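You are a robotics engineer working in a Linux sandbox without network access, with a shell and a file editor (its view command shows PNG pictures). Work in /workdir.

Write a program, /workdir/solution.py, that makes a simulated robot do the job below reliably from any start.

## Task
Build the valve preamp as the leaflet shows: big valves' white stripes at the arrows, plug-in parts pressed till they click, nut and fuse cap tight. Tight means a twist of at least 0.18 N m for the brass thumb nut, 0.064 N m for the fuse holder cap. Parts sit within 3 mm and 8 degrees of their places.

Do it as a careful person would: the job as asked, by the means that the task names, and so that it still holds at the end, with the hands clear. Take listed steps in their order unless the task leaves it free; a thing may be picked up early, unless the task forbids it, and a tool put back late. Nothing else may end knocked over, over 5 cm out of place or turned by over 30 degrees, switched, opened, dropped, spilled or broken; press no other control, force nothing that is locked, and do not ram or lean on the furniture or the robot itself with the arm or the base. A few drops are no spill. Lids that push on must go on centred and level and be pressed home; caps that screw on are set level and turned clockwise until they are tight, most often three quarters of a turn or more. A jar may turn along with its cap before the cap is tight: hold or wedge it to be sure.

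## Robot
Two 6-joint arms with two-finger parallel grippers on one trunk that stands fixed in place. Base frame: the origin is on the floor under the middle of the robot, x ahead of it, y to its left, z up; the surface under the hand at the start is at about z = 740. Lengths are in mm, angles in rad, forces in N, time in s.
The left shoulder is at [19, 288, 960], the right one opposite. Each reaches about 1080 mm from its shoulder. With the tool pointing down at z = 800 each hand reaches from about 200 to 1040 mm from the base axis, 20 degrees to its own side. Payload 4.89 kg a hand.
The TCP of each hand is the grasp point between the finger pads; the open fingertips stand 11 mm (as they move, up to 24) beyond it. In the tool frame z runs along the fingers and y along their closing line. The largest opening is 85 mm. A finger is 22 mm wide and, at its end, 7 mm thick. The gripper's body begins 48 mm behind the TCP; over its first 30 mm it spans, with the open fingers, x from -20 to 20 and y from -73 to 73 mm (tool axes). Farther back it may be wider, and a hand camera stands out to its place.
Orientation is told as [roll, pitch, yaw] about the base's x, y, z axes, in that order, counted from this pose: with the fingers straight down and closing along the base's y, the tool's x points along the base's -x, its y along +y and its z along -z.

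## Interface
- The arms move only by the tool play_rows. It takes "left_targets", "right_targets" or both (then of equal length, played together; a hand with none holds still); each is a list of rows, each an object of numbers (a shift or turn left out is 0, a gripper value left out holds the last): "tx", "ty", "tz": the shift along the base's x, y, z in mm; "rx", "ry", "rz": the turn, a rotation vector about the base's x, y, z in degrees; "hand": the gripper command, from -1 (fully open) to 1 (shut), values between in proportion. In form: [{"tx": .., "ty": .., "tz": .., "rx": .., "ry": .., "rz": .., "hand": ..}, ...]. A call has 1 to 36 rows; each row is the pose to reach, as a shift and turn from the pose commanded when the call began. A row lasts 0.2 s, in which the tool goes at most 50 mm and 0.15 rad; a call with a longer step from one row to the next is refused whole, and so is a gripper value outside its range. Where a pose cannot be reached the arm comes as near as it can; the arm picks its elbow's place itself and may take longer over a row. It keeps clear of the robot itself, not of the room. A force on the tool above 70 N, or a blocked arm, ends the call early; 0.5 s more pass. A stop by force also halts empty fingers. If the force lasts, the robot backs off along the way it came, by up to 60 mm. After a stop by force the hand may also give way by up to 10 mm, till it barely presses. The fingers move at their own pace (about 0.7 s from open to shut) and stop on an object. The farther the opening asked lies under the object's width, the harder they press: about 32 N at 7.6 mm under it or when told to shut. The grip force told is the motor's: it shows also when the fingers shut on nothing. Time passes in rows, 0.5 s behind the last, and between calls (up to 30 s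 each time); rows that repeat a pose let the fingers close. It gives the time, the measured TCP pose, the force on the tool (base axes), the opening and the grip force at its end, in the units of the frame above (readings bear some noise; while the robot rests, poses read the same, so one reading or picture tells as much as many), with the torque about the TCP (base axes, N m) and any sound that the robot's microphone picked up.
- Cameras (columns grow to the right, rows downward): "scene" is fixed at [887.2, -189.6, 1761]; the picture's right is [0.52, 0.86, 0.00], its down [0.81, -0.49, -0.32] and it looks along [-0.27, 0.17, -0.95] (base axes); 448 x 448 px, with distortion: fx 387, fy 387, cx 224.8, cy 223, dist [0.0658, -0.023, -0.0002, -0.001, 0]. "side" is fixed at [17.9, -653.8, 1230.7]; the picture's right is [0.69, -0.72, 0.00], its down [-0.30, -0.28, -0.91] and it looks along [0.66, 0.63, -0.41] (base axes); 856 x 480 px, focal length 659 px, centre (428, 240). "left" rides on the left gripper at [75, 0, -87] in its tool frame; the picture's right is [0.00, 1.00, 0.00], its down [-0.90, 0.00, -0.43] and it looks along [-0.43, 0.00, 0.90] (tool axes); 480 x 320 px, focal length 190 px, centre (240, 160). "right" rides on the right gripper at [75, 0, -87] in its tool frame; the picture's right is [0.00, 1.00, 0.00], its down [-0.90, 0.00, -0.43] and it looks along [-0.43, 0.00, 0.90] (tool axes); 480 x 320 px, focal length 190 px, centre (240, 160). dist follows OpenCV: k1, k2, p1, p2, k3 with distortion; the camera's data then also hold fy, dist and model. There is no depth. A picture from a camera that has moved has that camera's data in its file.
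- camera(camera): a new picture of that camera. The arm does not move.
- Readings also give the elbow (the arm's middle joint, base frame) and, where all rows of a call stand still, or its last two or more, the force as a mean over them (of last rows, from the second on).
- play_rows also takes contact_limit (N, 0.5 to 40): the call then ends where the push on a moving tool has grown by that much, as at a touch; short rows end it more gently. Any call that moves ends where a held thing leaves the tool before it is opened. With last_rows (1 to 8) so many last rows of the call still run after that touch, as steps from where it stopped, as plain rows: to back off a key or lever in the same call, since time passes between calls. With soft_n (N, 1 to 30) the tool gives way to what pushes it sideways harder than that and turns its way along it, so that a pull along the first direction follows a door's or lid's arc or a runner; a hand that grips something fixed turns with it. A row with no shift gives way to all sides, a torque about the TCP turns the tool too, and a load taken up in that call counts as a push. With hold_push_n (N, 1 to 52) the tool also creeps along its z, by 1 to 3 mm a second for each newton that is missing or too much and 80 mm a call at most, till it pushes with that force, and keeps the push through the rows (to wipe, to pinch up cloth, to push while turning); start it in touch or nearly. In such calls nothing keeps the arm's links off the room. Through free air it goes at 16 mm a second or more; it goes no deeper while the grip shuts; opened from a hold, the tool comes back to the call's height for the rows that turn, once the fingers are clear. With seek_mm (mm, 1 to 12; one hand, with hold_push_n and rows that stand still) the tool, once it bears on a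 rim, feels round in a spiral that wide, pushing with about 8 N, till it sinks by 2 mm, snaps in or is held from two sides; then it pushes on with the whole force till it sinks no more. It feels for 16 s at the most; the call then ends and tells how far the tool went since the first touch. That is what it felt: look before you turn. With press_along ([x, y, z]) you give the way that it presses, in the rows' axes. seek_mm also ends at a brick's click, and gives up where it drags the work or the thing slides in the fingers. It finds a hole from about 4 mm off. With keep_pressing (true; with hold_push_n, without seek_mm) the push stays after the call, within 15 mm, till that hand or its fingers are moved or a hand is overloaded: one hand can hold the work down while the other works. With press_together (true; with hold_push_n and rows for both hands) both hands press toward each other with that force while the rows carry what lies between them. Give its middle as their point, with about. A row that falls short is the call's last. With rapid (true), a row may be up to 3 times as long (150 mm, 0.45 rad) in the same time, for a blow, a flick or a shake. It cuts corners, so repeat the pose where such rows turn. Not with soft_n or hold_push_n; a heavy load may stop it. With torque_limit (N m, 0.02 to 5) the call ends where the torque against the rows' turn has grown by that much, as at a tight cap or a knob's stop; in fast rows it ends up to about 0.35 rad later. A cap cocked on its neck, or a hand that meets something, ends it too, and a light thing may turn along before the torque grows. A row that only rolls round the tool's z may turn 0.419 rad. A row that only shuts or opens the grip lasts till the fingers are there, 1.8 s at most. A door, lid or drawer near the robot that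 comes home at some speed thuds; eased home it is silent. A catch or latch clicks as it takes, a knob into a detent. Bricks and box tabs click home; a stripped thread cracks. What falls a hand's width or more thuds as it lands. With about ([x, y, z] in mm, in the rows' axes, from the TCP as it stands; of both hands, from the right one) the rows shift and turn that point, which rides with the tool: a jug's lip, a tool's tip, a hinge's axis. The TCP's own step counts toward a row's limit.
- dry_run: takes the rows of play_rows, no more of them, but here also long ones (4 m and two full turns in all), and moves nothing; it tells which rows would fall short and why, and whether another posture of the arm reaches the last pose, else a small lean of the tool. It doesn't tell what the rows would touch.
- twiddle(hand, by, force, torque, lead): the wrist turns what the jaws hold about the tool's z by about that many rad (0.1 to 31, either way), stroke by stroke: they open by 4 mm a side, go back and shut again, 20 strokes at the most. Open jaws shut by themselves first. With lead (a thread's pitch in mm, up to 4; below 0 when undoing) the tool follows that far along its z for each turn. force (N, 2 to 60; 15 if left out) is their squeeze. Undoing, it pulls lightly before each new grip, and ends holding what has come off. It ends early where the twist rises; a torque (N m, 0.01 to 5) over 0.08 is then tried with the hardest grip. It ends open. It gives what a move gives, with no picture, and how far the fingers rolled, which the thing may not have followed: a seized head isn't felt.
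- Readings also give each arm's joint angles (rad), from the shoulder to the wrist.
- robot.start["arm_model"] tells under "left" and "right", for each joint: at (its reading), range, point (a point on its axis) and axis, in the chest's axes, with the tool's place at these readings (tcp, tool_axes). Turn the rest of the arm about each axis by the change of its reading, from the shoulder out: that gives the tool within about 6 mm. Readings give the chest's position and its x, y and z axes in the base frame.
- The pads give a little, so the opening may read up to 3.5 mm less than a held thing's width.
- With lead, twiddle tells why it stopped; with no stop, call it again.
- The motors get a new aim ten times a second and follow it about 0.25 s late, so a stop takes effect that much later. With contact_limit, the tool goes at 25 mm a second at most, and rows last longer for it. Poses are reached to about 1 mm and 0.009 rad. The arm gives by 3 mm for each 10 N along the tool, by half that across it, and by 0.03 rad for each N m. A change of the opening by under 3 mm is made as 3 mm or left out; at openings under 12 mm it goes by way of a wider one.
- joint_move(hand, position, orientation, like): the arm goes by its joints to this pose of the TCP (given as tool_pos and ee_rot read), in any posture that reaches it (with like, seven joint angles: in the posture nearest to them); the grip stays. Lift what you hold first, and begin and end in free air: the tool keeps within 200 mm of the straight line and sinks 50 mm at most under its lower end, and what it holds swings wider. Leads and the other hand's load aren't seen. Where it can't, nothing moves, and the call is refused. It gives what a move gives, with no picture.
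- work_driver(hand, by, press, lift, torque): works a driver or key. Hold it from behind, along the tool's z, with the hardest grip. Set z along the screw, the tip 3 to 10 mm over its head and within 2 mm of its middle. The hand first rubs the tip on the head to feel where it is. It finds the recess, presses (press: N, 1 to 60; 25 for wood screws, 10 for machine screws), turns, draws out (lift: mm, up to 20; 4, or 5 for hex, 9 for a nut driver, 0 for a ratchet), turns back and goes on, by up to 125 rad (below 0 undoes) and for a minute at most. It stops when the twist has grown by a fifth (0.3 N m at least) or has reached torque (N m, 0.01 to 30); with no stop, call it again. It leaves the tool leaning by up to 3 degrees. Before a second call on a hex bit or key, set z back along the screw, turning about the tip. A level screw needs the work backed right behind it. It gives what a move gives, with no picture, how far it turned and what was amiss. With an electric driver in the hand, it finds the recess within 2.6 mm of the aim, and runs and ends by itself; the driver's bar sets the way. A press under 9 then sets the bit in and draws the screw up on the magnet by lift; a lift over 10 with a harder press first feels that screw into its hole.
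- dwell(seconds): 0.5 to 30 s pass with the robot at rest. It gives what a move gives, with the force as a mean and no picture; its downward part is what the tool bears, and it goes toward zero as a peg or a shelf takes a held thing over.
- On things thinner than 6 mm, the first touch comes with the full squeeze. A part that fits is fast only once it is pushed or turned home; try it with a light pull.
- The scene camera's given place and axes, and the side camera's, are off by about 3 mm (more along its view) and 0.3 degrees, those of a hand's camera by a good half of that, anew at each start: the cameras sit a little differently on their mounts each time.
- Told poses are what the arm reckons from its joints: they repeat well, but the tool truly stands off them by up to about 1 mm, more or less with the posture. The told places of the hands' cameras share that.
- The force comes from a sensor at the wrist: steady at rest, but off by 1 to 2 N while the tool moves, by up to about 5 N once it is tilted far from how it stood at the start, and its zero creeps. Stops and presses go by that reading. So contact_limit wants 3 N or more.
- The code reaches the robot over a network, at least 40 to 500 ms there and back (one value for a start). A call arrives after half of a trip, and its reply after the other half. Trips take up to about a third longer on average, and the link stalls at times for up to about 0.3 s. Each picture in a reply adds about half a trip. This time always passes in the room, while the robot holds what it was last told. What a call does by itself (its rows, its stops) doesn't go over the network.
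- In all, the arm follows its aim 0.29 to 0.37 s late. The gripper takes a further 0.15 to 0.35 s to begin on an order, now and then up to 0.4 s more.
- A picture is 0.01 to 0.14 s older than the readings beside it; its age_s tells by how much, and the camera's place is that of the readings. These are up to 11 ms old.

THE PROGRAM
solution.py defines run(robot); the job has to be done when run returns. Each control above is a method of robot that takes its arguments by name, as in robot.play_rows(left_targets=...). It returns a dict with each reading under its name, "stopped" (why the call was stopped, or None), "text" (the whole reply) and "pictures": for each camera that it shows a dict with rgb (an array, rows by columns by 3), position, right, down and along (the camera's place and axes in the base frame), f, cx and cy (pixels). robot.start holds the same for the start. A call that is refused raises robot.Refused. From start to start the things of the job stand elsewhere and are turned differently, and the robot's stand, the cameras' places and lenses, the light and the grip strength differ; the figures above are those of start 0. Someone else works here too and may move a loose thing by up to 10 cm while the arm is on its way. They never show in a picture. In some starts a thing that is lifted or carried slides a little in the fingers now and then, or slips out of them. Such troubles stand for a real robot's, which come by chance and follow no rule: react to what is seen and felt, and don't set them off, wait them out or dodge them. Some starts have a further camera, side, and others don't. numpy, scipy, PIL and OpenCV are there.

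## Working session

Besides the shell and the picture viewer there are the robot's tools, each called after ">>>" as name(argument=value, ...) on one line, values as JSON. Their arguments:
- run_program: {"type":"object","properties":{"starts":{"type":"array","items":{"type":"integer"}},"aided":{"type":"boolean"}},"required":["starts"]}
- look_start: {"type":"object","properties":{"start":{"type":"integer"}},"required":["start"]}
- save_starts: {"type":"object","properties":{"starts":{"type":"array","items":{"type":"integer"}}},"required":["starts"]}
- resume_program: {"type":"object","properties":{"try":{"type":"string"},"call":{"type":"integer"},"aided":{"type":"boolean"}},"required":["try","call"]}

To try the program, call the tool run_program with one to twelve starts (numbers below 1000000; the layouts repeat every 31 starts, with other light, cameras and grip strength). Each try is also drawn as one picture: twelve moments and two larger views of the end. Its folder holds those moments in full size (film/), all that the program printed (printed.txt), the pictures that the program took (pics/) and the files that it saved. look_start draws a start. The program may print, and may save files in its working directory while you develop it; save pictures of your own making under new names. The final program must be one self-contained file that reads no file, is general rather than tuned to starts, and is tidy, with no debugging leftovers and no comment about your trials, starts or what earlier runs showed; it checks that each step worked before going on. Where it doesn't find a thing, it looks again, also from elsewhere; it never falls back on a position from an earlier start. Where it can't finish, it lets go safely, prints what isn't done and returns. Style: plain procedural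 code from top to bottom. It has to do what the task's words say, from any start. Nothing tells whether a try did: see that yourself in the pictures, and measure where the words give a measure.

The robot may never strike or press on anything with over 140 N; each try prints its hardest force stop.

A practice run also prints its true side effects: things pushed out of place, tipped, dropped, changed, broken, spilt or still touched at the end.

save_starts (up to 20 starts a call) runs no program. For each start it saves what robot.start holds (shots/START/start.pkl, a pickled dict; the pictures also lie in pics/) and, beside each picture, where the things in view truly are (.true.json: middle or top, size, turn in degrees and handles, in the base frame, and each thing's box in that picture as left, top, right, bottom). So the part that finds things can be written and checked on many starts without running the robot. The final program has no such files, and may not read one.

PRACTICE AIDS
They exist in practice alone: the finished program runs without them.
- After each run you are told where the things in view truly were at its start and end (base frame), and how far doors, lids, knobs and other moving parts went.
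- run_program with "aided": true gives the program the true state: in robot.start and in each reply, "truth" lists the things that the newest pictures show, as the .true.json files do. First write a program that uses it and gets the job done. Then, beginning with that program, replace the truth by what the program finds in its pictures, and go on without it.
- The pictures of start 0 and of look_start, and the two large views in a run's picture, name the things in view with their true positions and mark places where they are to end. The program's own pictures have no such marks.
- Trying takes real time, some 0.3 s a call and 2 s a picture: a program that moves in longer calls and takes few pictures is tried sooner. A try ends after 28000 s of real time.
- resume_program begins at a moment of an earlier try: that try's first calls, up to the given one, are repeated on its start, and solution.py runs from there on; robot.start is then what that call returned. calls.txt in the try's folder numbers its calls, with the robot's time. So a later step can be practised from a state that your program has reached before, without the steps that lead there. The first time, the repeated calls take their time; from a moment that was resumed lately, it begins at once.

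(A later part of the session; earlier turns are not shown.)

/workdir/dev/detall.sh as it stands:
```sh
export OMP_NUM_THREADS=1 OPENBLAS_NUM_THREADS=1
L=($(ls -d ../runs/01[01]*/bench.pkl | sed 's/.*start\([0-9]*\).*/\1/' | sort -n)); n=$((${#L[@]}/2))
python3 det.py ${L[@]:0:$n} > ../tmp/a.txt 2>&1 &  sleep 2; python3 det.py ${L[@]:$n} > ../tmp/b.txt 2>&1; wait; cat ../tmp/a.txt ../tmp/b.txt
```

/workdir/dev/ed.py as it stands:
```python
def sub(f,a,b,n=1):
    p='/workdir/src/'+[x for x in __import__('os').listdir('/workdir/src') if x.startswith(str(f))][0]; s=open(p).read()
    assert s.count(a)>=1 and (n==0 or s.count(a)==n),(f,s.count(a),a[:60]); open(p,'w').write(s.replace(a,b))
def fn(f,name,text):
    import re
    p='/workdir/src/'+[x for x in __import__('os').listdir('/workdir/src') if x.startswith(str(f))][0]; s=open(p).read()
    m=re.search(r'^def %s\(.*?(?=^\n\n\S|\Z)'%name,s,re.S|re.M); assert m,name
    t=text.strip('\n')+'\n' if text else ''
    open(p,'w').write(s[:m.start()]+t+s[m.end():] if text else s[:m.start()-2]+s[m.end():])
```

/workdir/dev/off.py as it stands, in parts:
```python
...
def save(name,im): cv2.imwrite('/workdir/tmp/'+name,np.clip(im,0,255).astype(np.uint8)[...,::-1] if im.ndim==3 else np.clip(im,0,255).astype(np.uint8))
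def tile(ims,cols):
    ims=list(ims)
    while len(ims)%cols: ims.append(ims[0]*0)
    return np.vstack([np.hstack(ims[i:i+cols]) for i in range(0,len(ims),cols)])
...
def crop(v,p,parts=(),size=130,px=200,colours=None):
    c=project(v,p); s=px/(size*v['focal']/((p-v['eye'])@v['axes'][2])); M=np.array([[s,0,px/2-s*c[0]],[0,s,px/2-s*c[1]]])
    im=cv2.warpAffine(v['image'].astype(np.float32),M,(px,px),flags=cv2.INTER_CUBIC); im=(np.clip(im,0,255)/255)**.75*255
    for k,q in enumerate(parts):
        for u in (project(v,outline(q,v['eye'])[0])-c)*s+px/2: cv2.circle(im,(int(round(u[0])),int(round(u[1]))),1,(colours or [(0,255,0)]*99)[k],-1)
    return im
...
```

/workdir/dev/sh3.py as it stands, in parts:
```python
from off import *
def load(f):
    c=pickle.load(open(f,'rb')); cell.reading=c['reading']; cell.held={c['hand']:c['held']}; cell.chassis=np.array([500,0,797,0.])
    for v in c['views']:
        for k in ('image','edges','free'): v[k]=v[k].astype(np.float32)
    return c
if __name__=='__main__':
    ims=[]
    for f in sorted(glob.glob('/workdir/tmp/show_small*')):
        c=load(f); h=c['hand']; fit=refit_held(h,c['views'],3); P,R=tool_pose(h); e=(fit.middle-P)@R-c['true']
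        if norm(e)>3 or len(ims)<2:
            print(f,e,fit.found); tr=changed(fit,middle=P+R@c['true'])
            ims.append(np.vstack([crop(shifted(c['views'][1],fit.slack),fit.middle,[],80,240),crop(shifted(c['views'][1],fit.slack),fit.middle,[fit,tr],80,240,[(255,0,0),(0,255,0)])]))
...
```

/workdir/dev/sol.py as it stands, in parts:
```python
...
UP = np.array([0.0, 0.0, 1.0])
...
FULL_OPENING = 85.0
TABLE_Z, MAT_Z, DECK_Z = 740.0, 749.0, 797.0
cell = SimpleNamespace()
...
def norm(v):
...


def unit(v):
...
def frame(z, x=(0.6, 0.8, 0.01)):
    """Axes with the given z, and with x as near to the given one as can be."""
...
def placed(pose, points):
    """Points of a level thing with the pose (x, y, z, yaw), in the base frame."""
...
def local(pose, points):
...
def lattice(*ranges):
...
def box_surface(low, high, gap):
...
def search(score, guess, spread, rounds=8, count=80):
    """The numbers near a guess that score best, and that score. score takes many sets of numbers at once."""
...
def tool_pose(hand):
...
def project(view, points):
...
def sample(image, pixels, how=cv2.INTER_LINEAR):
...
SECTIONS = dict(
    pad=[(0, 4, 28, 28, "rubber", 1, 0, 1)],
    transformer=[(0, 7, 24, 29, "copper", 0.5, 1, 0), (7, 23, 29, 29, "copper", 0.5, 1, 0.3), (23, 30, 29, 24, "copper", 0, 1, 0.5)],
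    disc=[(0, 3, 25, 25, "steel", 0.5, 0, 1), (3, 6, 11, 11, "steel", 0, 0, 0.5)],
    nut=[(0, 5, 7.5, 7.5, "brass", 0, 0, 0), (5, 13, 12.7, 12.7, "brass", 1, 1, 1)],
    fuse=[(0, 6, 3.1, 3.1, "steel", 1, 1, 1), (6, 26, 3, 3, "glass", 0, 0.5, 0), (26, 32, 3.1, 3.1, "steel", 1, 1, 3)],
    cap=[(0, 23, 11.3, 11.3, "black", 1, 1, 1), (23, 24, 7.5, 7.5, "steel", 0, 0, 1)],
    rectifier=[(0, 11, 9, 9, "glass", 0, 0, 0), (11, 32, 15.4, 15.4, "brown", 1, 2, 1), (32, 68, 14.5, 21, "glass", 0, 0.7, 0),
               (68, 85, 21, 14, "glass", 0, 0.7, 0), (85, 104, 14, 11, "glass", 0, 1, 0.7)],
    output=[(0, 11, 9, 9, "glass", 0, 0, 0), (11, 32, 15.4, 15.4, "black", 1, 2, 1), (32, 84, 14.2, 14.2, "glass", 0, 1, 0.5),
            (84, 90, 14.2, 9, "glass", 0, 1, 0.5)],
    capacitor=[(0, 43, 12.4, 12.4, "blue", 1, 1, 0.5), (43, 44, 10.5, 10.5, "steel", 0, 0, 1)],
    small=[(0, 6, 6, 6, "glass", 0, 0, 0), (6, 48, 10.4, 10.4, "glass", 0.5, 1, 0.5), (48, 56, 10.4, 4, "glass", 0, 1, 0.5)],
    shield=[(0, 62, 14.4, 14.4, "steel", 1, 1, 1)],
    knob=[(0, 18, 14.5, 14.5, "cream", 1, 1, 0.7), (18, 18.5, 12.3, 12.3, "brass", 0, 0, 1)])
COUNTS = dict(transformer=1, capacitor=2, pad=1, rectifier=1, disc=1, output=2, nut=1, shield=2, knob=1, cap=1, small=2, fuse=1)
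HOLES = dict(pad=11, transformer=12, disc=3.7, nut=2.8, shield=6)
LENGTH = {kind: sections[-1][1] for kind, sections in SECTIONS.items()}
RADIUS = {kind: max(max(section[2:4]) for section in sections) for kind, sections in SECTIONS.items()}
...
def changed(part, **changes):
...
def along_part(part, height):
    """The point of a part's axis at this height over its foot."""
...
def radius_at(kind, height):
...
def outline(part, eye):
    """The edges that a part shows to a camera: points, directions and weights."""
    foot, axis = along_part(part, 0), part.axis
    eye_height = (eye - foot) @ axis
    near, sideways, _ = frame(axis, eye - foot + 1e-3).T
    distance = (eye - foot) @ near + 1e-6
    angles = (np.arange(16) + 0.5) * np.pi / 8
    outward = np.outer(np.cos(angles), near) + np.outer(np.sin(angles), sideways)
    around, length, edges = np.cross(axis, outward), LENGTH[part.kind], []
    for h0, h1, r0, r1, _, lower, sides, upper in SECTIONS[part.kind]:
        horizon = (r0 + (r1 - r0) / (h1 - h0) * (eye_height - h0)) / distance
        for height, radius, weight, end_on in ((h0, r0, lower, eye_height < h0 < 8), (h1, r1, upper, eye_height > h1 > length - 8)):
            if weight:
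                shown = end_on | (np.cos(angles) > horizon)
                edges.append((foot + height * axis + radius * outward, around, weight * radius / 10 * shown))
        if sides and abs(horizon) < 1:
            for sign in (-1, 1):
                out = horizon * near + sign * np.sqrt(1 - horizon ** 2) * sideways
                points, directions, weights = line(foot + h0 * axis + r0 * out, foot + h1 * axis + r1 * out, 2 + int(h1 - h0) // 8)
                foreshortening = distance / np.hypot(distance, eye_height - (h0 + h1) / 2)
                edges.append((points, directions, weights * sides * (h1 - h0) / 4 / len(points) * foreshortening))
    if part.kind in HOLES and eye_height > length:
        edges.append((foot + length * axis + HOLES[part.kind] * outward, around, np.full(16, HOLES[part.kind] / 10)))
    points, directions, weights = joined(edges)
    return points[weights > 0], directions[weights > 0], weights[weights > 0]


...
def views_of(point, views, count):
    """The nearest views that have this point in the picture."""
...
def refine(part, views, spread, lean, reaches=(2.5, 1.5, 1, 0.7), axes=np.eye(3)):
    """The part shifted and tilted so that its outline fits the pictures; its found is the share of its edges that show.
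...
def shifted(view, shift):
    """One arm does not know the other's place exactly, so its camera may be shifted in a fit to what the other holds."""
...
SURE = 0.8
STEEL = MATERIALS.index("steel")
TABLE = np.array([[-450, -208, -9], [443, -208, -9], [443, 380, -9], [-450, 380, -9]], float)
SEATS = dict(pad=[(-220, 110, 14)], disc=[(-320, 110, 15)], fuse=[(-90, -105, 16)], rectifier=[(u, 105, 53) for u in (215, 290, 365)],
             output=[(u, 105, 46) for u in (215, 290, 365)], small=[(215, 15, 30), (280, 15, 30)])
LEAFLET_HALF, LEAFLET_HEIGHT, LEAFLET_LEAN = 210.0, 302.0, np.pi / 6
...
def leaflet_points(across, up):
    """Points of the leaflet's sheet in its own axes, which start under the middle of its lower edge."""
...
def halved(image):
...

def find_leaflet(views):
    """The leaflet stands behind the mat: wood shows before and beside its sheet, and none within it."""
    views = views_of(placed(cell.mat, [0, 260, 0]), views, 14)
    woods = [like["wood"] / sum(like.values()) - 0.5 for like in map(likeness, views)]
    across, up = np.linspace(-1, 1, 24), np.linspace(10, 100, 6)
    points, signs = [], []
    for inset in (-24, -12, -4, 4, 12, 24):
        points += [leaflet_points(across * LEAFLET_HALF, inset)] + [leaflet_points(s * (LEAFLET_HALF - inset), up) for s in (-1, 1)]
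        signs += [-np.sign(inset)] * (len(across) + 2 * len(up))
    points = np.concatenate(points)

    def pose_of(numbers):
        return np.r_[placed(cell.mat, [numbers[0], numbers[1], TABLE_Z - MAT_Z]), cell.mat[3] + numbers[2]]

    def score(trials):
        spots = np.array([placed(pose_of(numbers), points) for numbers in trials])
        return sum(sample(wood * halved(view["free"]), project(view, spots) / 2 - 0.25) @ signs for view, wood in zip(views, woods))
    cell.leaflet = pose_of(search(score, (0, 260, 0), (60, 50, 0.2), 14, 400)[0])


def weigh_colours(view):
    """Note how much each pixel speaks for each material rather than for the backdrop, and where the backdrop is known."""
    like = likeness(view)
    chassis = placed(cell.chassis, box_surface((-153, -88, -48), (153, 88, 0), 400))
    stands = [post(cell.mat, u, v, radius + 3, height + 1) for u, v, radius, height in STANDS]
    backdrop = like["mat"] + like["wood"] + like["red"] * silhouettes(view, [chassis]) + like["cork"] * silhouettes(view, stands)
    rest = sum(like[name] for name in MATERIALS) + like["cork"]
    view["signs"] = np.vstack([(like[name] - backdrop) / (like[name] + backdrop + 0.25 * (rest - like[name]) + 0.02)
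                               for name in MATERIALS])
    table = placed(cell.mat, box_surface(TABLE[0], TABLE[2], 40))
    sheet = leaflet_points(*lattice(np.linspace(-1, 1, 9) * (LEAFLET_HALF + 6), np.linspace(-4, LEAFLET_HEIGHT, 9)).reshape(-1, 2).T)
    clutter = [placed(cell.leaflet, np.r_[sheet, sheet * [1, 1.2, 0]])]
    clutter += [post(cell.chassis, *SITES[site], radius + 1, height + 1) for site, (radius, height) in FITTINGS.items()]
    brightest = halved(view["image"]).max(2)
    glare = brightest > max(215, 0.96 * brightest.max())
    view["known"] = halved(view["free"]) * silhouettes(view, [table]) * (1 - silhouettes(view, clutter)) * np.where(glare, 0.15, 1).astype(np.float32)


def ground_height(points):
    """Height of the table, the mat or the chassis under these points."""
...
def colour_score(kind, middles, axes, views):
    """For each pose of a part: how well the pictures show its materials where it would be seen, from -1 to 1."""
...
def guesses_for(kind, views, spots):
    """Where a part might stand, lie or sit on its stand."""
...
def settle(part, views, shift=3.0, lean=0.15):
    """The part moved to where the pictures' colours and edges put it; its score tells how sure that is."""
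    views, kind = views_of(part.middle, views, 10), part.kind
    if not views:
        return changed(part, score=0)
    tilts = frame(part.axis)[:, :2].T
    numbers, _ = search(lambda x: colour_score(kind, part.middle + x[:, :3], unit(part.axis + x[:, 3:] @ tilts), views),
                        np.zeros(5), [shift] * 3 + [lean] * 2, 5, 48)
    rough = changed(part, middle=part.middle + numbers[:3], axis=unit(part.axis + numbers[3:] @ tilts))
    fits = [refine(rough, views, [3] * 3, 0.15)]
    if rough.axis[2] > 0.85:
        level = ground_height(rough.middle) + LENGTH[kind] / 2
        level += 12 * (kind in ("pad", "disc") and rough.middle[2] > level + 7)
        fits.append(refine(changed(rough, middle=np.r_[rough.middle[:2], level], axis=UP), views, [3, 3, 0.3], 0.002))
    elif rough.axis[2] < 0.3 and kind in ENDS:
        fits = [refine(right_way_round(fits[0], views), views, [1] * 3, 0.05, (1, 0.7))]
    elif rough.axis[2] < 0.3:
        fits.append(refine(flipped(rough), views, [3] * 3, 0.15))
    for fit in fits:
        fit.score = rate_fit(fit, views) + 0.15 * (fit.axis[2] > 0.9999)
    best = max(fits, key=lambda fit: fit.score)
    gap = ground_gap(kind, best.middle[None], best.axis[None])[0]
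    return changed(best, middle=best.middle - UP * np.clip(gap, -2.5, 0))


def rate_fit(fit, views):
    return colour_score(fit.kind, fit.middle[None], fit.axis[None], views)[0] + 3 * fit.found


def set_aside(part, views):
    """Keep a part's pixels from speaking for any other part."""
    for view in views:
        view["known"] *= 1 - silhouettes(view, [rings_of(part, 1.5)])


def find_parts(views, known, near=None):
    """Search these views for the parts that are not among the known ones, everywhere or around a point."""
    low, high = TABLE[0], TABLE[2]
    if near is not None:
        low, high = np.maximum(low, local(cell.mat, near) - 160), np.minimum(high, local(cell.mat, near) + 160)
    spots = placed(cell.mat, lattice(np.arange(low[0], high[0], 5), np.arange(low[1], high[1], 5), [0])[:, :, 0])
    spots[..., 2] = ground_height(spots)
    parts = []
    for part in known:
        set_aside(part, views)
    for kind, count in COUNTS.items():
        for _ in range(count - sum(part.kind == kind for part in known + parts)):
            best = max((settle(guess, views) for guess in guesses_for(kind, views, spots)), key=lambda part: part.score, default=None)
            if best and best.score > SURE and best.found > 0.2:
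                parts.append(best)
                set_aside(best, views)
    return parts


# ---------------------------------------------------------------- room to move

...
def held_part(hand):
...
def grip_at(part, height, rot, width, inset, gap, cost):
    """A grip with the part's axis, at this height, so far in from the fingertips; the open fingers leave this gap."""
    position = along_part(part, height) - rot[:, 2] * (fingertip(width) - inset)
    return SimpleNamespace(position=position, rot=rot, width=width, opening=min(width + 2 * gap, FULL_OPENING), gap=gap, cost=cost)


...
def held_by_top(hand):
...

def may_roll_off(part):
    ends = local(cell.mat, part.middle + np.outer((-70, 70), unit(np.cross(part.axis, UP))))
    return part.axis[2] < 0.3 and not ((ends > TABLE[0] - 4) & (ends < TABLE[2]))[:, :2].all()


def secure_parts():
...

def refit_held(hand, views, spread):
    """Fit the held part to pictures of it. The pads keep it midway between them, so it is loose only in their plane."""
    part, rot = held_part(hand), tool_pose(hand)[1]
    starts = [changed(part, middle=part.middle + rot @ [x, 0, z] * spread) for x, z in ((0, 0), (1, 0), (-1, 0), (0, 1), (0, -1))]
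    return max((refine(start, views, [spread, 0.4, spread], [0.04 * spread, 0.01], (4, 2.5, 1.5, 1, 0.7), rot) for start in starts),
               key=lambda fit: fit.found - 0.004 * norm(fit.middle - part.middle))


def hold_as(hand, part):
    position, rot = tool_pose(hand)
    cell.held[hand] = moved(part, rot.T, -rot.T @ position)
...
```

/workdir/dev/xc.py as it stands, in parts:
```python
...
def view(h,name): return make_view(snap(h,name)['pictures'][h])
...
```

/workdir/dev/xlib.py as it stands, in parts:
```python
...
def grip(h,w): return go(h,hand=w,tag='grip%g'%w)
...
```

View /workdir/tmp/a.png

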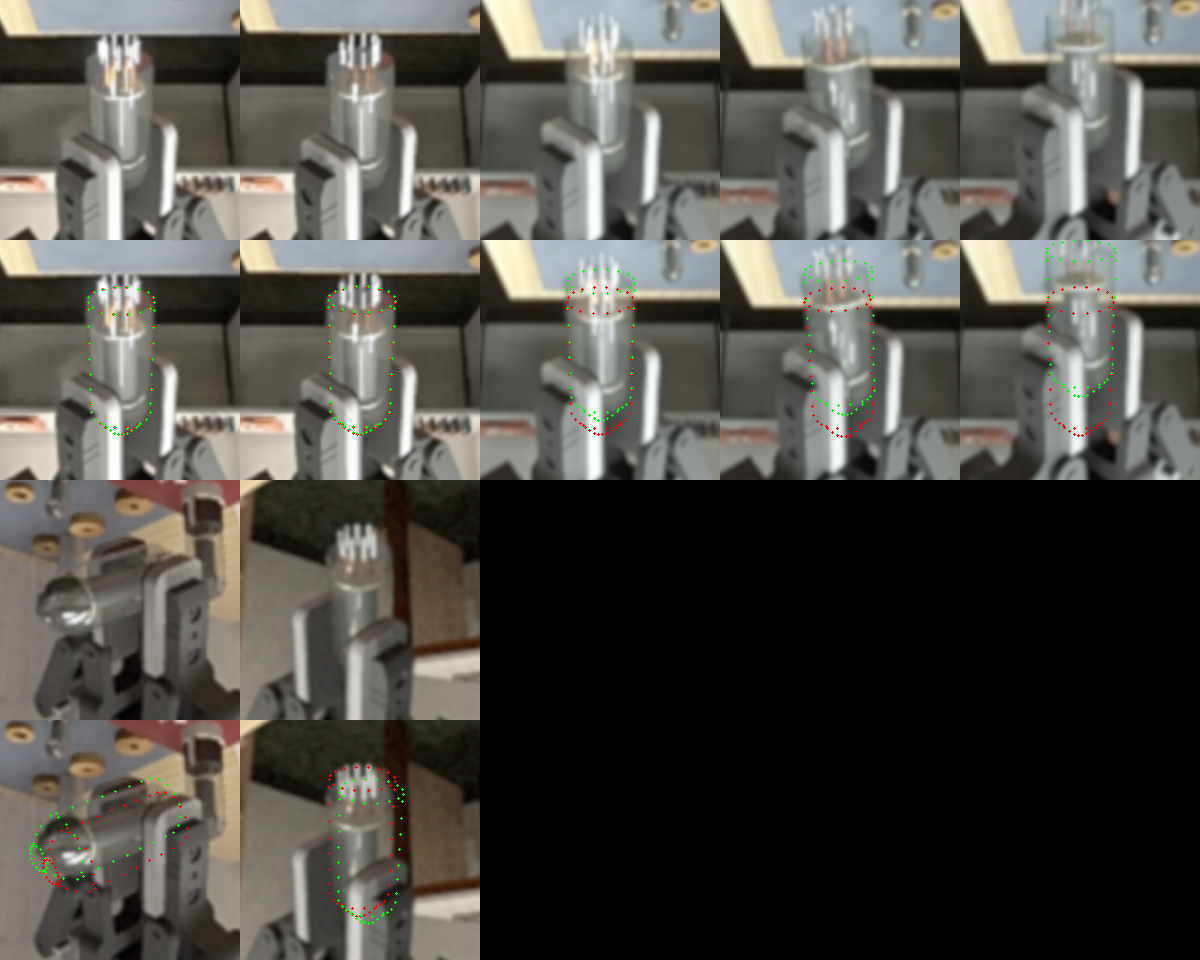

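```bash
cd /workdir/dev; cat > sh4.py <<'E'
from sh3 import *
def strength(v,pts,dirs):
    px=project(v,pts); n=unit(project(v,pts+0.1*dirs)-px)[...,::-1]*[1,-1]
    t=sample(v['edges'],px,cv2.INTER_CUBIC); s=np.maximum(t[...,0]*(n[...,0]**2-n[...,1]**2)+t[...,1]*2*n[...,0]*n[...,1],0)
    w=sample(v['free'],px); return w*s/(s+0.06**2),w
ims=[]
for kind in ('small','output','rectifier','capacitor','shield'):
    H=np.arange(-4,LENGTH[kind]+4,0.5)[::-1]; Rr=np.arange(0,24,0.25); G=lattice(H,Rr)
    acc=np.zeros((4,)+G.shape[:2])
    for f in sorted(glob.glob('/workdir/tmp/show_%s*'%kind)):
        c=load(f); h=c['hand']
        if not held_by_top(h) or '_111_' in f or '_64_' in f: continue
        fit=refit_held(h,c['views'],3); P,R=tool_pose(h); tr=changed(fit,middle=fit.middle+R[:,2]*((P+R@c['true']-fit.middle)@R[:,2]))
        for v in c['views']:
            v=shifted(v,fit.slack*[1,0,0]); foot=along_part(tr,0); near,side,ax=frame(tr.axis,v['eye']-foot).T; D=(v['eye']-foot)@near
            for a in (-.5,-.25,0,.25,.5):
                o=near*np.cos(a)+side*np.sin(a); acc[:2]+=strength(v,foot+G[...,:1]*ax+G[...,1:]*o,np.cross(ax,o))
            for sg in (-1,1):
                hz=G[...,1:]/D; acc[2:]+=strength(v,foot+G[...,:1]*ax+G[...,1:]*(hz*near+sg*np.sqrt(1-hz**2)*side),ax)
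    S=acc[2]/(acc[3]+3); Q=acc[0]/(acc[1]+3)
    print(kind)
    for h0,h1 in dict(small=[(0,5),(7,12),(16,30)],output=[(14,30),(36,44),(48,64)],rectifier=[(14,30),(50,60)],capacitor=[(3,22)],shield=[(3,38)])[kind]:
        p=S[(H>=h0)&(H<=h1)].mean(0); print('  sides',h0,h1,[(Rr[i]+round(0.125*(p[i-1]-p[i+1])/(p[i-1]-2*p[i]+p[i+1]),2),round(p[i],2)) for i in range(1,len(p)-1) if p[i]>max(p[i-1],p[i+1],0.12)])
    for r in dict(small=[6,8.5,10.5],output=[15.25],rectifier=[15.25],capacitor=[12.25],shield=[14.25])[kind]:
        p=Q[:,int(r*4)]; print('  rings r',r,[(H[i],round(p[i],2)) for i in range(1,len(p)-1) if p[i]>max(p[i-1],p[i+1],0.15)])
E
python3 sh4.py | sed 's/np.float64//g'
```

```text
small
  sides 0 5 [((0.37), (0.62)), ((1.65), (0.63)), ((3.4), (0.59)), ((6.19), (0.8)), ((10.16), (0.15))]
  sides 7 12 [((0.86), (0.65)), ((1.91), (0.6)), ((4.19), (0.57)), ((10.57), (0.84))]
  sides 16 30 [((1.28), (0.49)), ((2.69), (0.44)), ((4.16), (0.48)), ((10.12), (0.68))]
  rings r 6 [((38.0), (0.32)), ((35.0), (0.15)), ((26.5), (0.2)), ((21.5), (0.16)), ((16.0), (0.53)), ((7.5), (0.26)), ((-0.5), (0.2))]
  rings r 8.5 [((36.0), (0.25)), ((25.5), (0.16)), ((16.5), (0.48)), ((15.0), (0.6)), ((6.0), (0.28)), ((-1.5), (0.25))]
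  rings r 10.5 [((35.0), (0.31)), ((33.5), (0.22)), ((13.5), (0.63)), ((5.0), (0.33))]
output
  sides 14 30 [((3.67), (0.21)), ((6.1), (0.36)), ((8.15), (0.25)), ((11.16), (0.14)), ((15.0), (0.88))]
  sides 36 44 [((1.48), (0.24)), ((5.76), (0.27)), ((9.9), (0.41)), ((14.31), (0.64)), ((23.29), (0.18))]
  sides 48 64 [((1.47), (0.32)), ((2.24), (0.32)), ((3.64), (0.3)), ((4.93), (0.35)), ((7.93), (0.65)), ((14.37), (0.58)), ((16.71), (0.15)), ((19.18), (0.13))]
  rings r 15.25 [((71.0), (0.19)), ((69.0), (0.19)), ((38.5), (0.81)), ((32.5), (0.61)), ((12.5), (0.73))]
rectifier
  sides 14 30 [((3.48), (0.12)), ((10.29), (0.13)), ((10.64), (0.12)), ((14.93), (0.77))]
  sides 50 60 [((2.96), (0.19)), ((4.87), (0.26)), ((7.85), (0.8)), ((19.05), (0.55))]
  rings r 15.25 [((87.0), (0.2)), ((85.0), (0.22)), ((80.5), (0.23)), ((78.0), (0.25)), ((43.5), (0.47)), ((41.5), (0.84)), ((33.0), (0.63)), ((12.0), (0.84)), ((1.5), (0.18)), ((0.5), (0.2)), ((-2.5), (0.24))]
capacitor
  sides 3 22 [((3.29), (0.13)), ((5.16), (0.14)), ((12.37), (0.92)), ((22.85), (0.15))]
  rings r 12.25 [((27.0), (0.3)), ((19.5), (0.2)), ((0.0), (0.74))]
shield
  sides 3 38 [((7.98), (0.4)), ((14.64), (0.84))]
  rings r 14.25 [((-0.5), (0.9))]
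```

```bash
cd /workdir/dev; cat det.py | head -40; bash detall.sh > ../tmp/det0.txt 2>&1; cut -c1-200 ../tmp/det0.txt | tail -40; cat > sh5.py <<'E'
from sh3 import *
out={}
for f in sorted(glob.glob('/workdir/tmp/show_%s*'%(sys.argv[1] if len(sys.argv)>1 else ''))):
    c=load(f); h=c['hand']; fit=(made_out(h,c['views']) if 'made_out' in globals() else refit_held(h,c['views'],3)); P,R=tool_pose(h); e=(fit.middle-P)@R-c['true']
    out.setdefault((c['kind'],'top' if held_by_top(h) else 'side'),[]).append(np.r_[e,fit.slack,fit.found])
    if norm(e)>3: print(f[18:],e,'%.2f'%fit.found)
np.set_printoptions(precision=1)
for k in sorted(out):
    a=np.array(out[k]); print(k,len(a),'err',a[:,:3].mean(0),a[:,:3].std(0),np.abs(a[:,:3]).max(0),'slack',a[:,3:6].mean(0),'%.2f %.2f'%(a[:,6].mean(),a[:,6].min()))
E
```

```text
from off import *
np.set_printoptions(precision=2,suppress=True,linewidth=170)
for d in sdirs():
    if len(sys.argv)>1 and d[-2:] not in sys.argv[1:]: continue
    V=load_run(d); measure_grey(V); find_leaflet(V); [weigh_colours(v) for v in V]; t=time.time(); P=find_parts(V,[]); t=time.time()-t
    G=pickle.load(open(d+'/gt.pkl','rb')); txt=''
    for p in P:
        g=min([g for g in G if g.kind==p.kind],key=lambda g:norm(g.middle-p.middle),default=None)
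        p.err=None if g is None else (norm(g.middle-p.middle),np.degrees(np.arccos(min(1,g.axis@p.axis))))
        if g is None: txt+=' [%s %s tilt %.0f c%.2f f%.2f]'%(p.kind,local(cell.mat,p.middle).round(),np.degrees(np.arccos(p.axis[2])),p.score,p.found)
        elif p.err[0]>3 or p.err[1]>6 or 0: txt+=' BAD %s(%.0fmm,%.0fdeg,t%d c%.2f f%.2f)'%(p.kind,*p.err,g.tilt,p.score,p.found)
    txt+=' | '+' '.join('%s %.2f'%(p.kind,p.evidence) for p in P if p.evidence)
    print(d[-2:],len(P),'%.0fs'%t,txt,flush=True); pickle.dump((P,cell.leaflet,cell.grey),open(d+'/det.pkl','wb'))
62 16 16s  [knob [ -39. -185.    6.] tilt 85 c1.89 f0.41] BAD small(3mm,3deg,t90 c1.16 f0.30) | knob 0.16 small 0.51
63 16 16s  BAD capacitor(1mm,177deg,t90 c2.30 f0.49) BAD rectifier(4mm,7deg,t77 c1.38 f0.31) [knob [328.   5.   9.] tilt 0 c2.48 f0.53] | capacitor 0.04
64 16 20s  [knob [ -49. -156.    9.] tilt 0 c2.16 f0.44] BAD small(5mm,6deg,t90 c1.23 f0.32) | small 0.40
65 16 14s  [knob [-67. 159.   9.] tilt 1 c2.55 f0.56] | shield 0.17 cap 0.21
66 16 16s  BAD capacitor(0mm,177deg,t90 c2.63 f0.60) [knob [ 155. -143.    9.] tilt 0 c2.51 f0.56] | capacitor 0.07
67 16 15s  [knob [ 65. 172.   7.] tilt 32 c2.42 f0.55] | shield 0.08 shield 0.01
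68 16 13s  [knob [ 389. -104.    9.] tilt 0 c2.23 f0.48] | 
69 16 14s  BAD rectifier(3mm,0deg,t84 c1.49 f0.40) [knob [ 77. 163.   8.] tilt 2 c2.01 f0.52] BAD cap(3mm,176deg,t88 c1.52 f0.39) | cap 0.21
70 16 17s  BAD capacitor(2mm,178deg,t90 c2.25 f0.53) [knob [ 14. 157.   9.] tilt 0 c2.36 f0.52] | capacitor 0.01 cap 0.20
71 16 17s  [knob [ 104. -148.    9.] tilt 0 c2.52 f0.54] | 
72 16 19s  BAD output(12mm,2deg,t102 c1.13 f0.28) [knob [ 220. -131.    9.] tilt 0 c2.73 f0.61] | 
75 16 14s  [knob [-120. -174.    5.] tilt 26 c2.40 f0.54] | 
77 16 16s  [knob [-205. -100.    9.] tilt 0 c2.54 f0.56] | cap 0.23
80 16 17s  BAD capacitor(1mm,177deg,t90 c2.34 f0.53) [knob [  91. -173.    7.] tilt 44 c1.99 f0.48] | capacitor 0.00
81 16 15s  BAD shield(1mm,179deg,t90 c1.80 f0.34) [knob [-220.   32.    9.] tilt 0 c2.48 f0.55] | shield 0.08 small 0.37
85 16 13s  [knob [-135.  152.    9.] tilt 0 c2.07 f0.42] | 
```

```bash
cd /workdir/dev; cat > e1.py <<'E'
from ed import *
sub(40,'''(11, 32, 15.4, 15.4, "brown", 1, 2, 1), (32, 68''','''(11, 32, 15, 15, "brown", 1, 2, 1), (32, 68''')
sub(40,'''(11, 32, 15.4, 15.4, "black", 1, 2, 1), (32, 84, 14.2, 14.2''','''(11, 32, 15, 15, "black", 1, 2, 1), (32, 84, 14.3, 14.3''')
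sub(40,'(84, 90, 14.2, 9','(84, 90, 14.3, 9')
sub(40,'(0, 11, 9, 9, "glass", 0, 0, 0), (11, 32, 15','(0, 12, 9, 9, "glass", 0, 0, 0), (12, 32, 15',2)
sub(40,'shield=[(0, 62, 14.4, 14.4','shield=[(0, 62, 14.6, 14.6')
sub(40,'small=[(0, 6, 6, 6, "glass", 0, 0, 0)','small=[(0, 6, 6.2, 6.2, "glass", 0.7, 1, 0)')
sub(40,'''COUNTS = dict(''','''# What shows through the glass, in the same form.
INSIDES = dict(small=[(15, 40, 8.5, 8.5, "glass", 2, 0, 1)], output=[(46, 68, 7.9, 7.9, "glass", 0, 1, 0)],
               rectifier=[(48, 72, 7.9, 7.9, "glass", 0, 1, 0)])
COUNTS = dict(''')
sub(40,'lower, sides, upper in SECTIONS[part.kind]:','lower, sides, upper in SECTIONS[part.kind] + INSIDES.get(part.kind, []):')
E
python3 sh5.py; python3 e1.py; python3 sh5.py
```

```text
output_93_482.pkl [-0.29  0.01 -3.08] 0.69
rectifier_98_333.pkl [-4.57 -0.22 -2.05] 0.34
small_111_613.pkl [ 0.05  0.2  -6.39] 0.34
small_111_640.pkl [ 0.3   0.14 -9.44] 0.35
small_111_665.pkl [  0.23   0.28 -15.99] 0.40
small_64_617.pkl [-3.76  0.15 -6.18] 0.35
small_64_637.pkl [-4.26  0.17  5.35] 0.31
('capacitor', 'side') 6 err [-0.2 -0.  -0.4] [0.5 0.1 0.7] [0.9 0.2 1.1] slack [-0.3 -0.  -0.3] 0.69 0.66
('capacitor', 'top') 28 err [ 0.   0.  -0.6] [0.2 0.2 1.1] [0.4 0.5 2.3] slack [-0.   0.6 -1. ] 0.60 0.43
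('fuse', 'top') 15 err [-0.  -0.1 -0.3] [0.3 0.1 0.5] [0.5 0.2 1.2] slack [-0.2  0.3 -0.2] 0.52 0.35
('output', 'side') 21 err [ 0.   0.1 -0.3] [0.7 0.2 0.8] [1.6 0.8 1.9] slack [-0.2  0.2 -0.6] 0.40 0.31
('output', 'top') 29 err [-0.1 -0.  -1.5] [0.2 0.2 0.8] [0.8 0.6 3.1] slack [-0.1  0.8 -2.1] 0.60 0.42
('rectifier', 'side') 12 err [-0.7  0.1 -0.5] [1.6 0.8 0.9] [4.6 2.5 2. ] slack [ 0.2  0.1 -0.2] 0.42 0.30
('rectifier', 'top') 14 err [ 0.  -0.1 -1.5] [0.2 0.2 0.7] [0.4 0.4 2.6] slack [-0.1  0.9 -2. ] 0.57 0.44
('shield', 'side') 4 err [-0.1  0.   0.6] [0.1 0.2 0.5] [0.2 0.3 1.2] slack [ 0.  -0.5  1.3] 0.80 0.78
('shield', 'top') 28 err [ 0.  -0.1  0.7] [0.2 0.1 0.8] [0.4 0.4 2.8] slack [ 0.1 -0.4  0.8] 0.64 0.50
('small', 'side') 5 err [-0.9 -0.  -1.4] [1.7 0.1 2.6] [3.8 0.2 6.2] slack [-0.5  0.1 -0.1] 0.45 0.35
('small', 'top') 31 err [-0.1  0.1 -1.6] [0.8 0.2 3.5] [ 4.3  0.3 16. ] slack [-0.1 -0.1 -0.1] 0.43 0.29
small_111_665.pkl [ -0.37   0.2  -15.45] 0.34
small_64_617.pkl [-4.21 -0.04 -6.45] 0.30
small_93_637.pkl [-1.15 -0.03 -4.57] 0.35
('capacitor', 'side') 6 err [-0.2 -0.  -0.4] [0.5 0.1 0.7] [0.9 0.2 1.1] slack [-0.3 -0.  -0.3] 0.69 0.66
('capacitor', 'top') 28 err [ 0.   0.  -0.6] [0.2 0.2 1.1] [0.4 0.5 2.3] slack [-0.   0.6 -1. ] 0.60 0.43
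('fuse', 'top') 15 err [-0.  -0.1 -0.3] [0.3 0.1 0.5] [0.5 0.2 1.2] slack [-0.2  0.3 -0.2] 0.52 0.35
('output', 'side') 21 err [0.3 0.1 0. ] [0.7 0.2 0.7] [1.9 0.7 1.5] slack [-0.   0.1 -0.4] 0.41 0.31
('output', 'top') 29 err [-0.   0.  -0.4] [0.2 0.2 0.7] [0.6 0.4 1.6] slack [-0.1  0.1 -0.1] 0.65 0.40
('rectifier', 'side') 12 err [-0.1  0.1 -0.1] [0.5 0.8 0.7] [0.7 2.6 1.4] slack [ 0.3 -0.1  0.2] 0.43 0.32
('rectifier', 'top') 14 err [ 0.  -0.1 -0.3] [0.2 0.2 0.8] [0.4 0.4 1.5] slack [-0.1  0.   0.1] 0.64 0.54
('shield', 'side') 4 err [-0.1  0.   0.5] [0.1 0.2 0.6] [0.2 0.3 1. ] slack [ 0.  -0.5  0.9] 0.82 0.80
('shield', 'top') 28 err [ 0.  -0.1  0.3] [0.2 0.1 0.7] [0.5 0.4 2.3] slack [ 0.1  0.1 -0.1] 0.64 0.50
('small', 'side') 5 err [-1.2 -0.1 -2.3] [1.7 0.  2.9] [4.2 0.1 6.5] slack [-0.3 -0.1 -0.1] 0.38 0.30
('small', 'top') 31 err [-0.1  0.  -0.6] [0.2 0.2 2.8] [ 0.5  0.4 15.4] slack [ 0.1  0.2 -0.4] 0.38 0.26
```

```bash
cd /workdir/dev; cat > sh6.py <<'E'
from sh3 import *
ims=[]
for n in ('small_111_665','small_64_617','small_93_637'):
    c=load('/workdir/tmp/show_%s.pkl'%n); h=c['hand']; P,R=tool_pose(h); part=held_part(h); res=[]
    for x,z in product((-8,-4,0,4,8),(-8,-4,0,4,8,12)):
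        f=refine(changed(part,middle=part.middle+R@[x,0,z]),c['views'],[3,0.4,3],[0.12,0.01],(4,2.5,1.5,1,0.7),R); res.append(f)
    res.sort(key=lambda f:-f.found); print(n,'prior',(part.middle-P)@R-c['true'],part.axis@R)
    seen=[]
    for f in res:
        e=(f.middle-P)@R-c['true']
        if all(norm(e-s)>1 for s in seen) and len(seen)<4: seen.append(e); print('   ',e,f.axis@R,'%.2f'%f.found,f.slack)
    for v in c['views']: ims.append(crop(shifted(v,res[0].slack),res[0].middle,[res[0]],80,260))
save('a.png',tile(ims,4))
E
python3 sh6.py
```

```text
small_111_665 prior [ 0.86  0.39 -8.98] [-0.05 -0.   -1.  ]
    [-0.33  0.07  0.39] [-0.03 -0.   -1.  ] 0.35 [ 0.79 -0.54  0.46]
    [ -0.47   0.19 -15.52] [-0.04 -0.   -1.  ] 0.34 [ 0.31 -0.34  0.08]
    [  1.06   0.45 -16.14] [ 0. -0. -1.] 0.31 [-0.05  0.17 -0.15]
    [  2.16   0.32 -15.74] [ 0.02 -0.   -1.  ] 0.28 [-0.59 -0.3  -0.08]
small_64_617 prior [-5.59  0.01 -1.25] [1. 0. 0.]
    [-14.51   0.14  -7.48] [1.   0.   0.04] 0.42 [-0.04  0.22 -0.02]
    [-4.37  0.22 -6.2 ] [ 1.    0.   -0.02] 0.39 [ 0.19 -0.18  0.13]
    [-2.9   0.34 -6.02] [ 1.    0.   -0.03] 0.35 [ 0.64 -0.13  0.07]
    [-9.5  -0.05 -0.68] [1.   0.   0.03] 0.35 [0.29 0.   0.14]
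small_93_637 prior [1.8  0.09 1.86] [ 0.98 -0.    0.21]
    [-0.45  0.07 -6.64] [0.97 0.   0.26] 0.34 [-1.02 -0.54 -0.03]
    [-0.84 -0.01 -1.64] [ 1.   -0.    0.01] 0.33 [-0.77 -0.38 -0.1 ]
    [ 0.07  0.16 -7.72] [0.96 0.   0.29] 0.33 [-0.96 -0.14 -0.1 ]
    [-1.6  -0.07 -4.4 ] [ 0.99 -0.    0.15] 0.33 [-0.84 -0.39  0.25]
```

View /workdir/tmp/a.png

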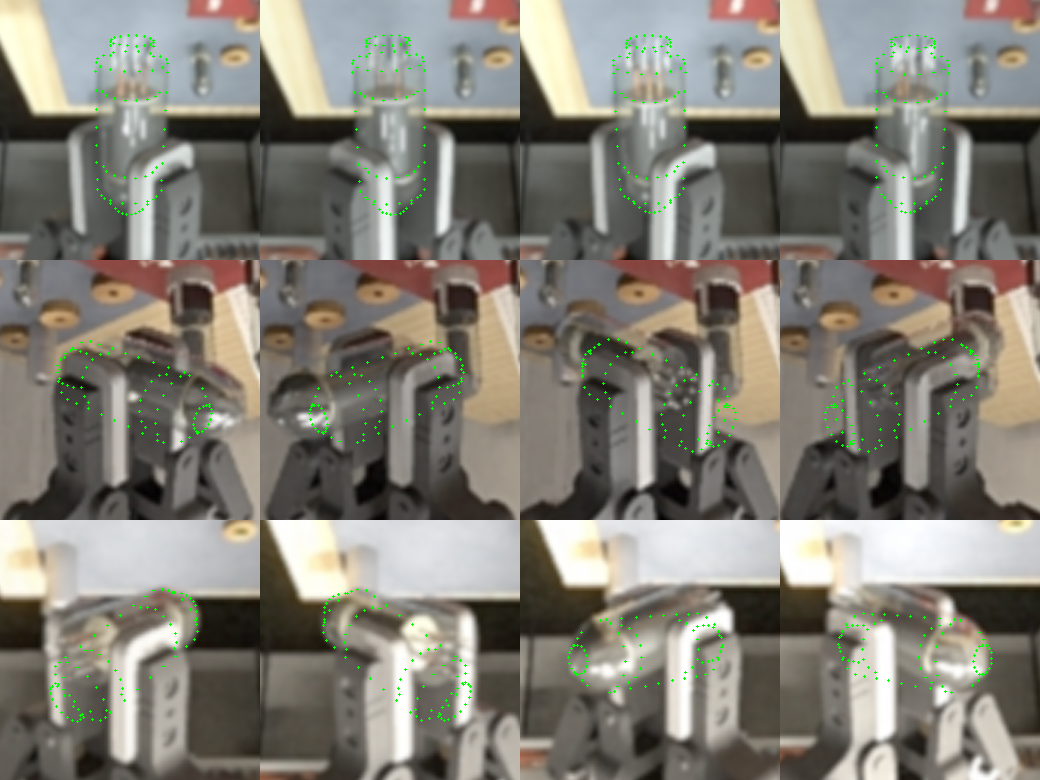

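```bash
cd /workdir/dev; cat > e2.py <<'E'
from ed import *
fn(75,'refit_held','''
def refit_held(hand, views, spread):
    """Fit the held part to pictures of it. The pads keep it midway between them, so it is loose only in their plane."""
    part, rot = held_part(hand), tool_pose(hand)[1]
    shifts = ((0, 0), (1, 0), (-1, 0), (0, 1), (0, -1), (0, 2.2))
    starts = [changed(part, middle=part.middle + rot @ [x, 0, z] * spread) for x, z in shifts]
    doubt = 0.004 if held_by_top(hand) else 0.012
    return max((refine(start, views, [spread, 0.4, spread], [0.04 * spread, 0.01], (4, 2.5, 1.5, 1, 0.7), rot) for start in starts),
               key=lambda fit: fit.found - doubt * norm(fit.middle - part.middle))
''')
# table
sub(50,'''TABLE = np.array([[-450, -208, -9], [443, -208, -9], [443, 380, -9], [-450, 380, -9]], float)
''','''TABLE_LOW, TABLE_HIGH = np.array([-900.0, 3.0, 0.0]), np.array([-3.0, 590.0, 0.0])
''')
fn(50,'find_leaflet','''
def fit_signs(views, images, points, signs, guess, spread):
    """The pose on the table at which the images have these signs at these points; the guess is in the mat's axes."""
    def pose_of(numbers):
        return np.r_[placed(cell.mat, [numbers[0], numbers[1], TABLE_Z - MAT_Z]), cell.mat[3] + numbers[2]]

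    def score(trials):
        spots = np.array([placed(pose_of(numbers), points) for numbers in trials])
        return sum(sample(image * halved(view["free"]), project(view, spots) / 2 - 0.25) @ signs for view, image in zip(views, images))
    return pose_of(search(score, guess, spread, 14, 400)[0])


def find_table(views):
    """The table's front right corner: it is bright within the two edges that meet there, and dark beyond them."""
    brights = [np.clip(halved(view["image"][..., 1]) / cell.grey[view["hand"]][1] * 5 - 3.5, -1, 1) for view in views]
    insets = np.array([-14, -7, -2, 2, 7, 14])
    front, right = lattice(np.linspace(-880, -30, 30), insets, [0]), lattice(-insets, np.linspace(30, 330, 12), [0])
    front, right = front.reshape(-1, 3), right.reshape(-1, 3)
    cell.table = fit_signs(views, brights, np.r_[front, right], np.sign(np.r_[front[:, 1], -right[:, 0]]), (447, -212, 0), (12, 12, 0.02))


def find_leaflet(views):
    """The leaflet stands behind the mat: wood shows before and beside its sheet, and none within it."""
    views = views_of(placed(cell.mat, [0, 260, 0]), views, 14)
    woods = [like["wood"] / sum(like.values()) - 0.5 for like in map(likeness, views)]
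    across, up = np.linspace(-1, 1, 24), np.linspace(10, 100, 6)
    points, signs = [], []
    for inset in (-24, -12, -4, 4, 12, 24):
        points += [leaflet_points(across * LEAFLET_HALF, inset)] + [leaflet_points(s * (LEAFLET_HALF - inset), up) for s in (-1, 1)]
        signs += [-np.sign(inset)] * (len(across) + 2 * len(up))
    cell.leaflet = fit_signs(views, woods, np.concatenate(points), signs, (0, 260, 0), (60, 50, 0.2))
''')
sub(50,'table = placed(cell.mat, box_surface(TABLE[0], TABLE[2], 40))','table = placed(cell.table, box_surface(TABLE_LOW, TABLE_HIGH, 40))')
fn(50,'rate_fit','''
def rate_fit(fit, views):
    """How sure a fit is: by its colours and edges, more so on a stand of its kind, less where grips have come to nothing."""
    on_stand = any(norm(fit.middle - placed(cell.mat, seat)) < 4 for seat in SEATS.get(fit.kind, []))
    failures = sum(grip.kind == fit.kind and norm(grip.middle - fit.middle) < 15 for grip in cell.failed)
    return colour_score(fit.kind, fit.middle[None], fit.axis[None], views)[0] + 3 * fit.found + 0.3 * on_stand - 0.15 * min(failures, 2)


def sunk_in(part, other):
    """Whether one part would reach deep into another."""
    offsets = np.array([along_part(part, LENGTH[part.kind] * share) for share in (0.2, 0.5, 0.8)]) - along_part(other, 0)
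    return any(0 < offset @ other.axis < LENGTH[other.kind] and
               norm(np.cross(offset, other.axis)) < radius_at(other.kind, offset @ other.axis) + 0.4 * RADIUS[part.kind] for offset in offsets)
''')
fn(50,'find_parts','''
def find_parts(views, known, near=None):
    """Search these views for the parts that are not among the known ones, everywhere or around a point."""
    low, high = TABLE_LOW, TABLE_HIGH
    if near is not None:
        low, high = np.maximum(low, local(cell.table, near) - 160), np.minimum(high, local(cell.table, near) + 160)
    spots = placed(cell.table, lattice(np.arange(low[0], high[0], 5), np.arange(low[1], high[1], 5), [0])[:, :, 0])
    spots[..., 2] = ground_height(spots)
    parts = []
    for part in known:
        set_aside(part, views)
    for kind, count in COUNTS.items():
        for _ in range(count - sum(part.kind == kind for part in known + parts)):
            fits = [settle(guess, views) for guess in guesses_for(kind, views, spots)]
            fits = [fit for fit in fits if fit.score > SURE and fit.found > 0.2 and not any(sunk_in(fit, other) for other in known + parts)]
            if fits:
                parts.append(max(fits, key=lambda fit: fit.score))
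                set_aside(parts[-1], views)
    return parts
''')
sub(70,'''    return SimpleNamespace(position=position, rot=rot, width=width, opening=min(width + 2 * gap, FULL_OPENING), gap=gap, cost=cost)''',
'''    return SimpleNamespace(kind=part.kind, middle=part.middle, position=position, rot=rot, width=width, gap=gap, cost=cost,
                           opening=min(width + 2 * gap, FULL_OPENING))''')
fn(70,'may_roll_off','''
def may_roll_off(part):
    ends = local(cell.table, part.middle + np.outer((-70, 70), unit(np.cross(part.axis, UP))))
    return part.axis[2] < 0.3 and (ends[:, 0].max() > 0 or ends[:, 1].min() < 0)
''')
sub(90,'''    find_leaflet(views)
''','''    find_table(views)
    find_leaflet(views)
''')
E
python3 e2.py; sed -i 's/measure_grey(V); find_leaflet(V)/measure_grey(V); find_table(V[6:]); find_leaflet(V)/' det.py; sed -i "s/print(d\[-2:\],len(P),'%.0fs'%t,txt/print(d[-2:],len(P),'%.0fs'%t,local(cell.mat,cell.table[:3])[:2].round(),'%.1f'%np.degrees(cell.table[3]-cell.mat[3]),'min %.2f'%min(p.score for p in P),txt/" det.py; python3 sh5.py small; bash detall.sh | cut -c1-200
```

```text
small_64_617.pkl [-6.64 -0.19 -4.62] 0.28
('small', 'side') 5 err [-1.6 -0.1 -1.2] [2.6 0.1 2.4] [6.6 0.2 4.6] slack [-0.5 -0.3 -0.1] 0.38 0.28
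('small', 'top') 31 err [-0.1  0.  -0.1] [0.2 0.2 0.8] [0.5 0.4 1.9] slack [ 0.1  0.2 -0.4] 0.38 0.26
62 16 15s [ 448. -221.] -0.8 min 1.04  [knob [ -39. -185.    6.] tilt 85 c1.89 f0.41] | knob 0.16 small 0.70
63 16 14s [ 451. -215.] 0.1 min 1.35  BAD capacitor(1mm,177deg,t90 c2.30 f0.49) BAD rectifier(4mm,7deg,t77 c1.41 f0.32) [knob [328.   5.   9.] tilt 0 c2.48 f0.53] | capacitor 0.04
64 16 15s [ 461. -212.] -0.3 min 1.15  [knob [ -49. -156.    9.] tilt 0 c2.15 f0.44] | small 0.51
65 16 13s [ 450. -215.] 0.0 min 1.54  [knob [-67. 159.   9.] tilt 0 c2.54 f0.56] | shield 0.16 cap 0.20
66 16 14s [ 452. -211.] 0.8 min 1.64  BAD capacitor(0mm,177deg,t90 c2.63 f0.60) [knob [ 155. -143.    9.] tilt 0 c2.50 f0.56] | capacitor 0.07
67 16 16s [ 453. -215.] 0.6 min 1.36  BAD rectifier(117mm,84deg,t84 c1.69 f0.35) BAD output(88mm,100deg,t91 c1.36 f0.31) [knob [ 65. 172.   7.] tilt 32 c2.41 f0.55] | shield 0.07 shield 0.00
68 16 13s [ 469. -209.] 0.4 min 1.37  [knob [ 389. -104.    9.] tilt 0 c2.23 f0.48] | 
69 16 13s [ 451. -210.] 0.9 min 1.21  BAD rectifier(156mm,84deg,t84 c1.71 f0.36) BAD output(84mm,69deg,t91 c1.29 f0.33) [knob [ 77. 163.   8.] tilt 1 c1.96 f0.51] BAD cap(3mm,176deg,t88 c1.52 f0.39) |
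70 16 16s [ 456. -211.] 1.2 min 1.59  BAD capacitor(2mm,178deg,t90 c2.36 f0.53) [knob [ 14. 157.   9.] tilt 0 c2.38 f0.52] | capacitor 0.01 cap 0.12
71 16 12s [ 449. -215.] 0.0 min 1.65  [knob [ 104. -148.    9.] tilt 0 c2.52 f0.54] | 
72 16 14s [ 449. -215.] -0.0 min 1.44  [knob [ 220. -131.    9.] tilt 0 c2.73 f0.61] | 
75 16 13s [ 449. -215.] -0.0 min 1.45  [knob [-120. -174.    6.] tilt 26 c2.42 f0.54] | 
77 16 13s [ 449. -215.] 0.0 min 1.59  [knob [-205. -100.    9.] tilt 0 c2.55 f0.56] | cap 0.25
80 15 15s [ 471. -214.] 0.3 min 1.44  BAD transformer(1mm,7deg,t15 c1.75 f0.36) BAD capacitor(1mm,177deg,t90 c2.34 f0.53) [knob [  91. -173.    7.] tilt 44 c1.96 f0.47] | capacitor 0.01
81 16 14s [ 450. -216.] -0.0 min 1.00  BAD shield(2mm,179deg,t90 c1.78 f0.33) [knob [-220.   32.    9.] tilt 0 c2.49 f0.55] BAD small(3mm,6deg,t90 c1.00 f0.29) | shield 0.08 small 0.66
85 16 13s [ 464. -209.] 1.5 min 1.34  [knob [-135.  152.    9.] tilt 0 c2.06 f0.42] | 
```

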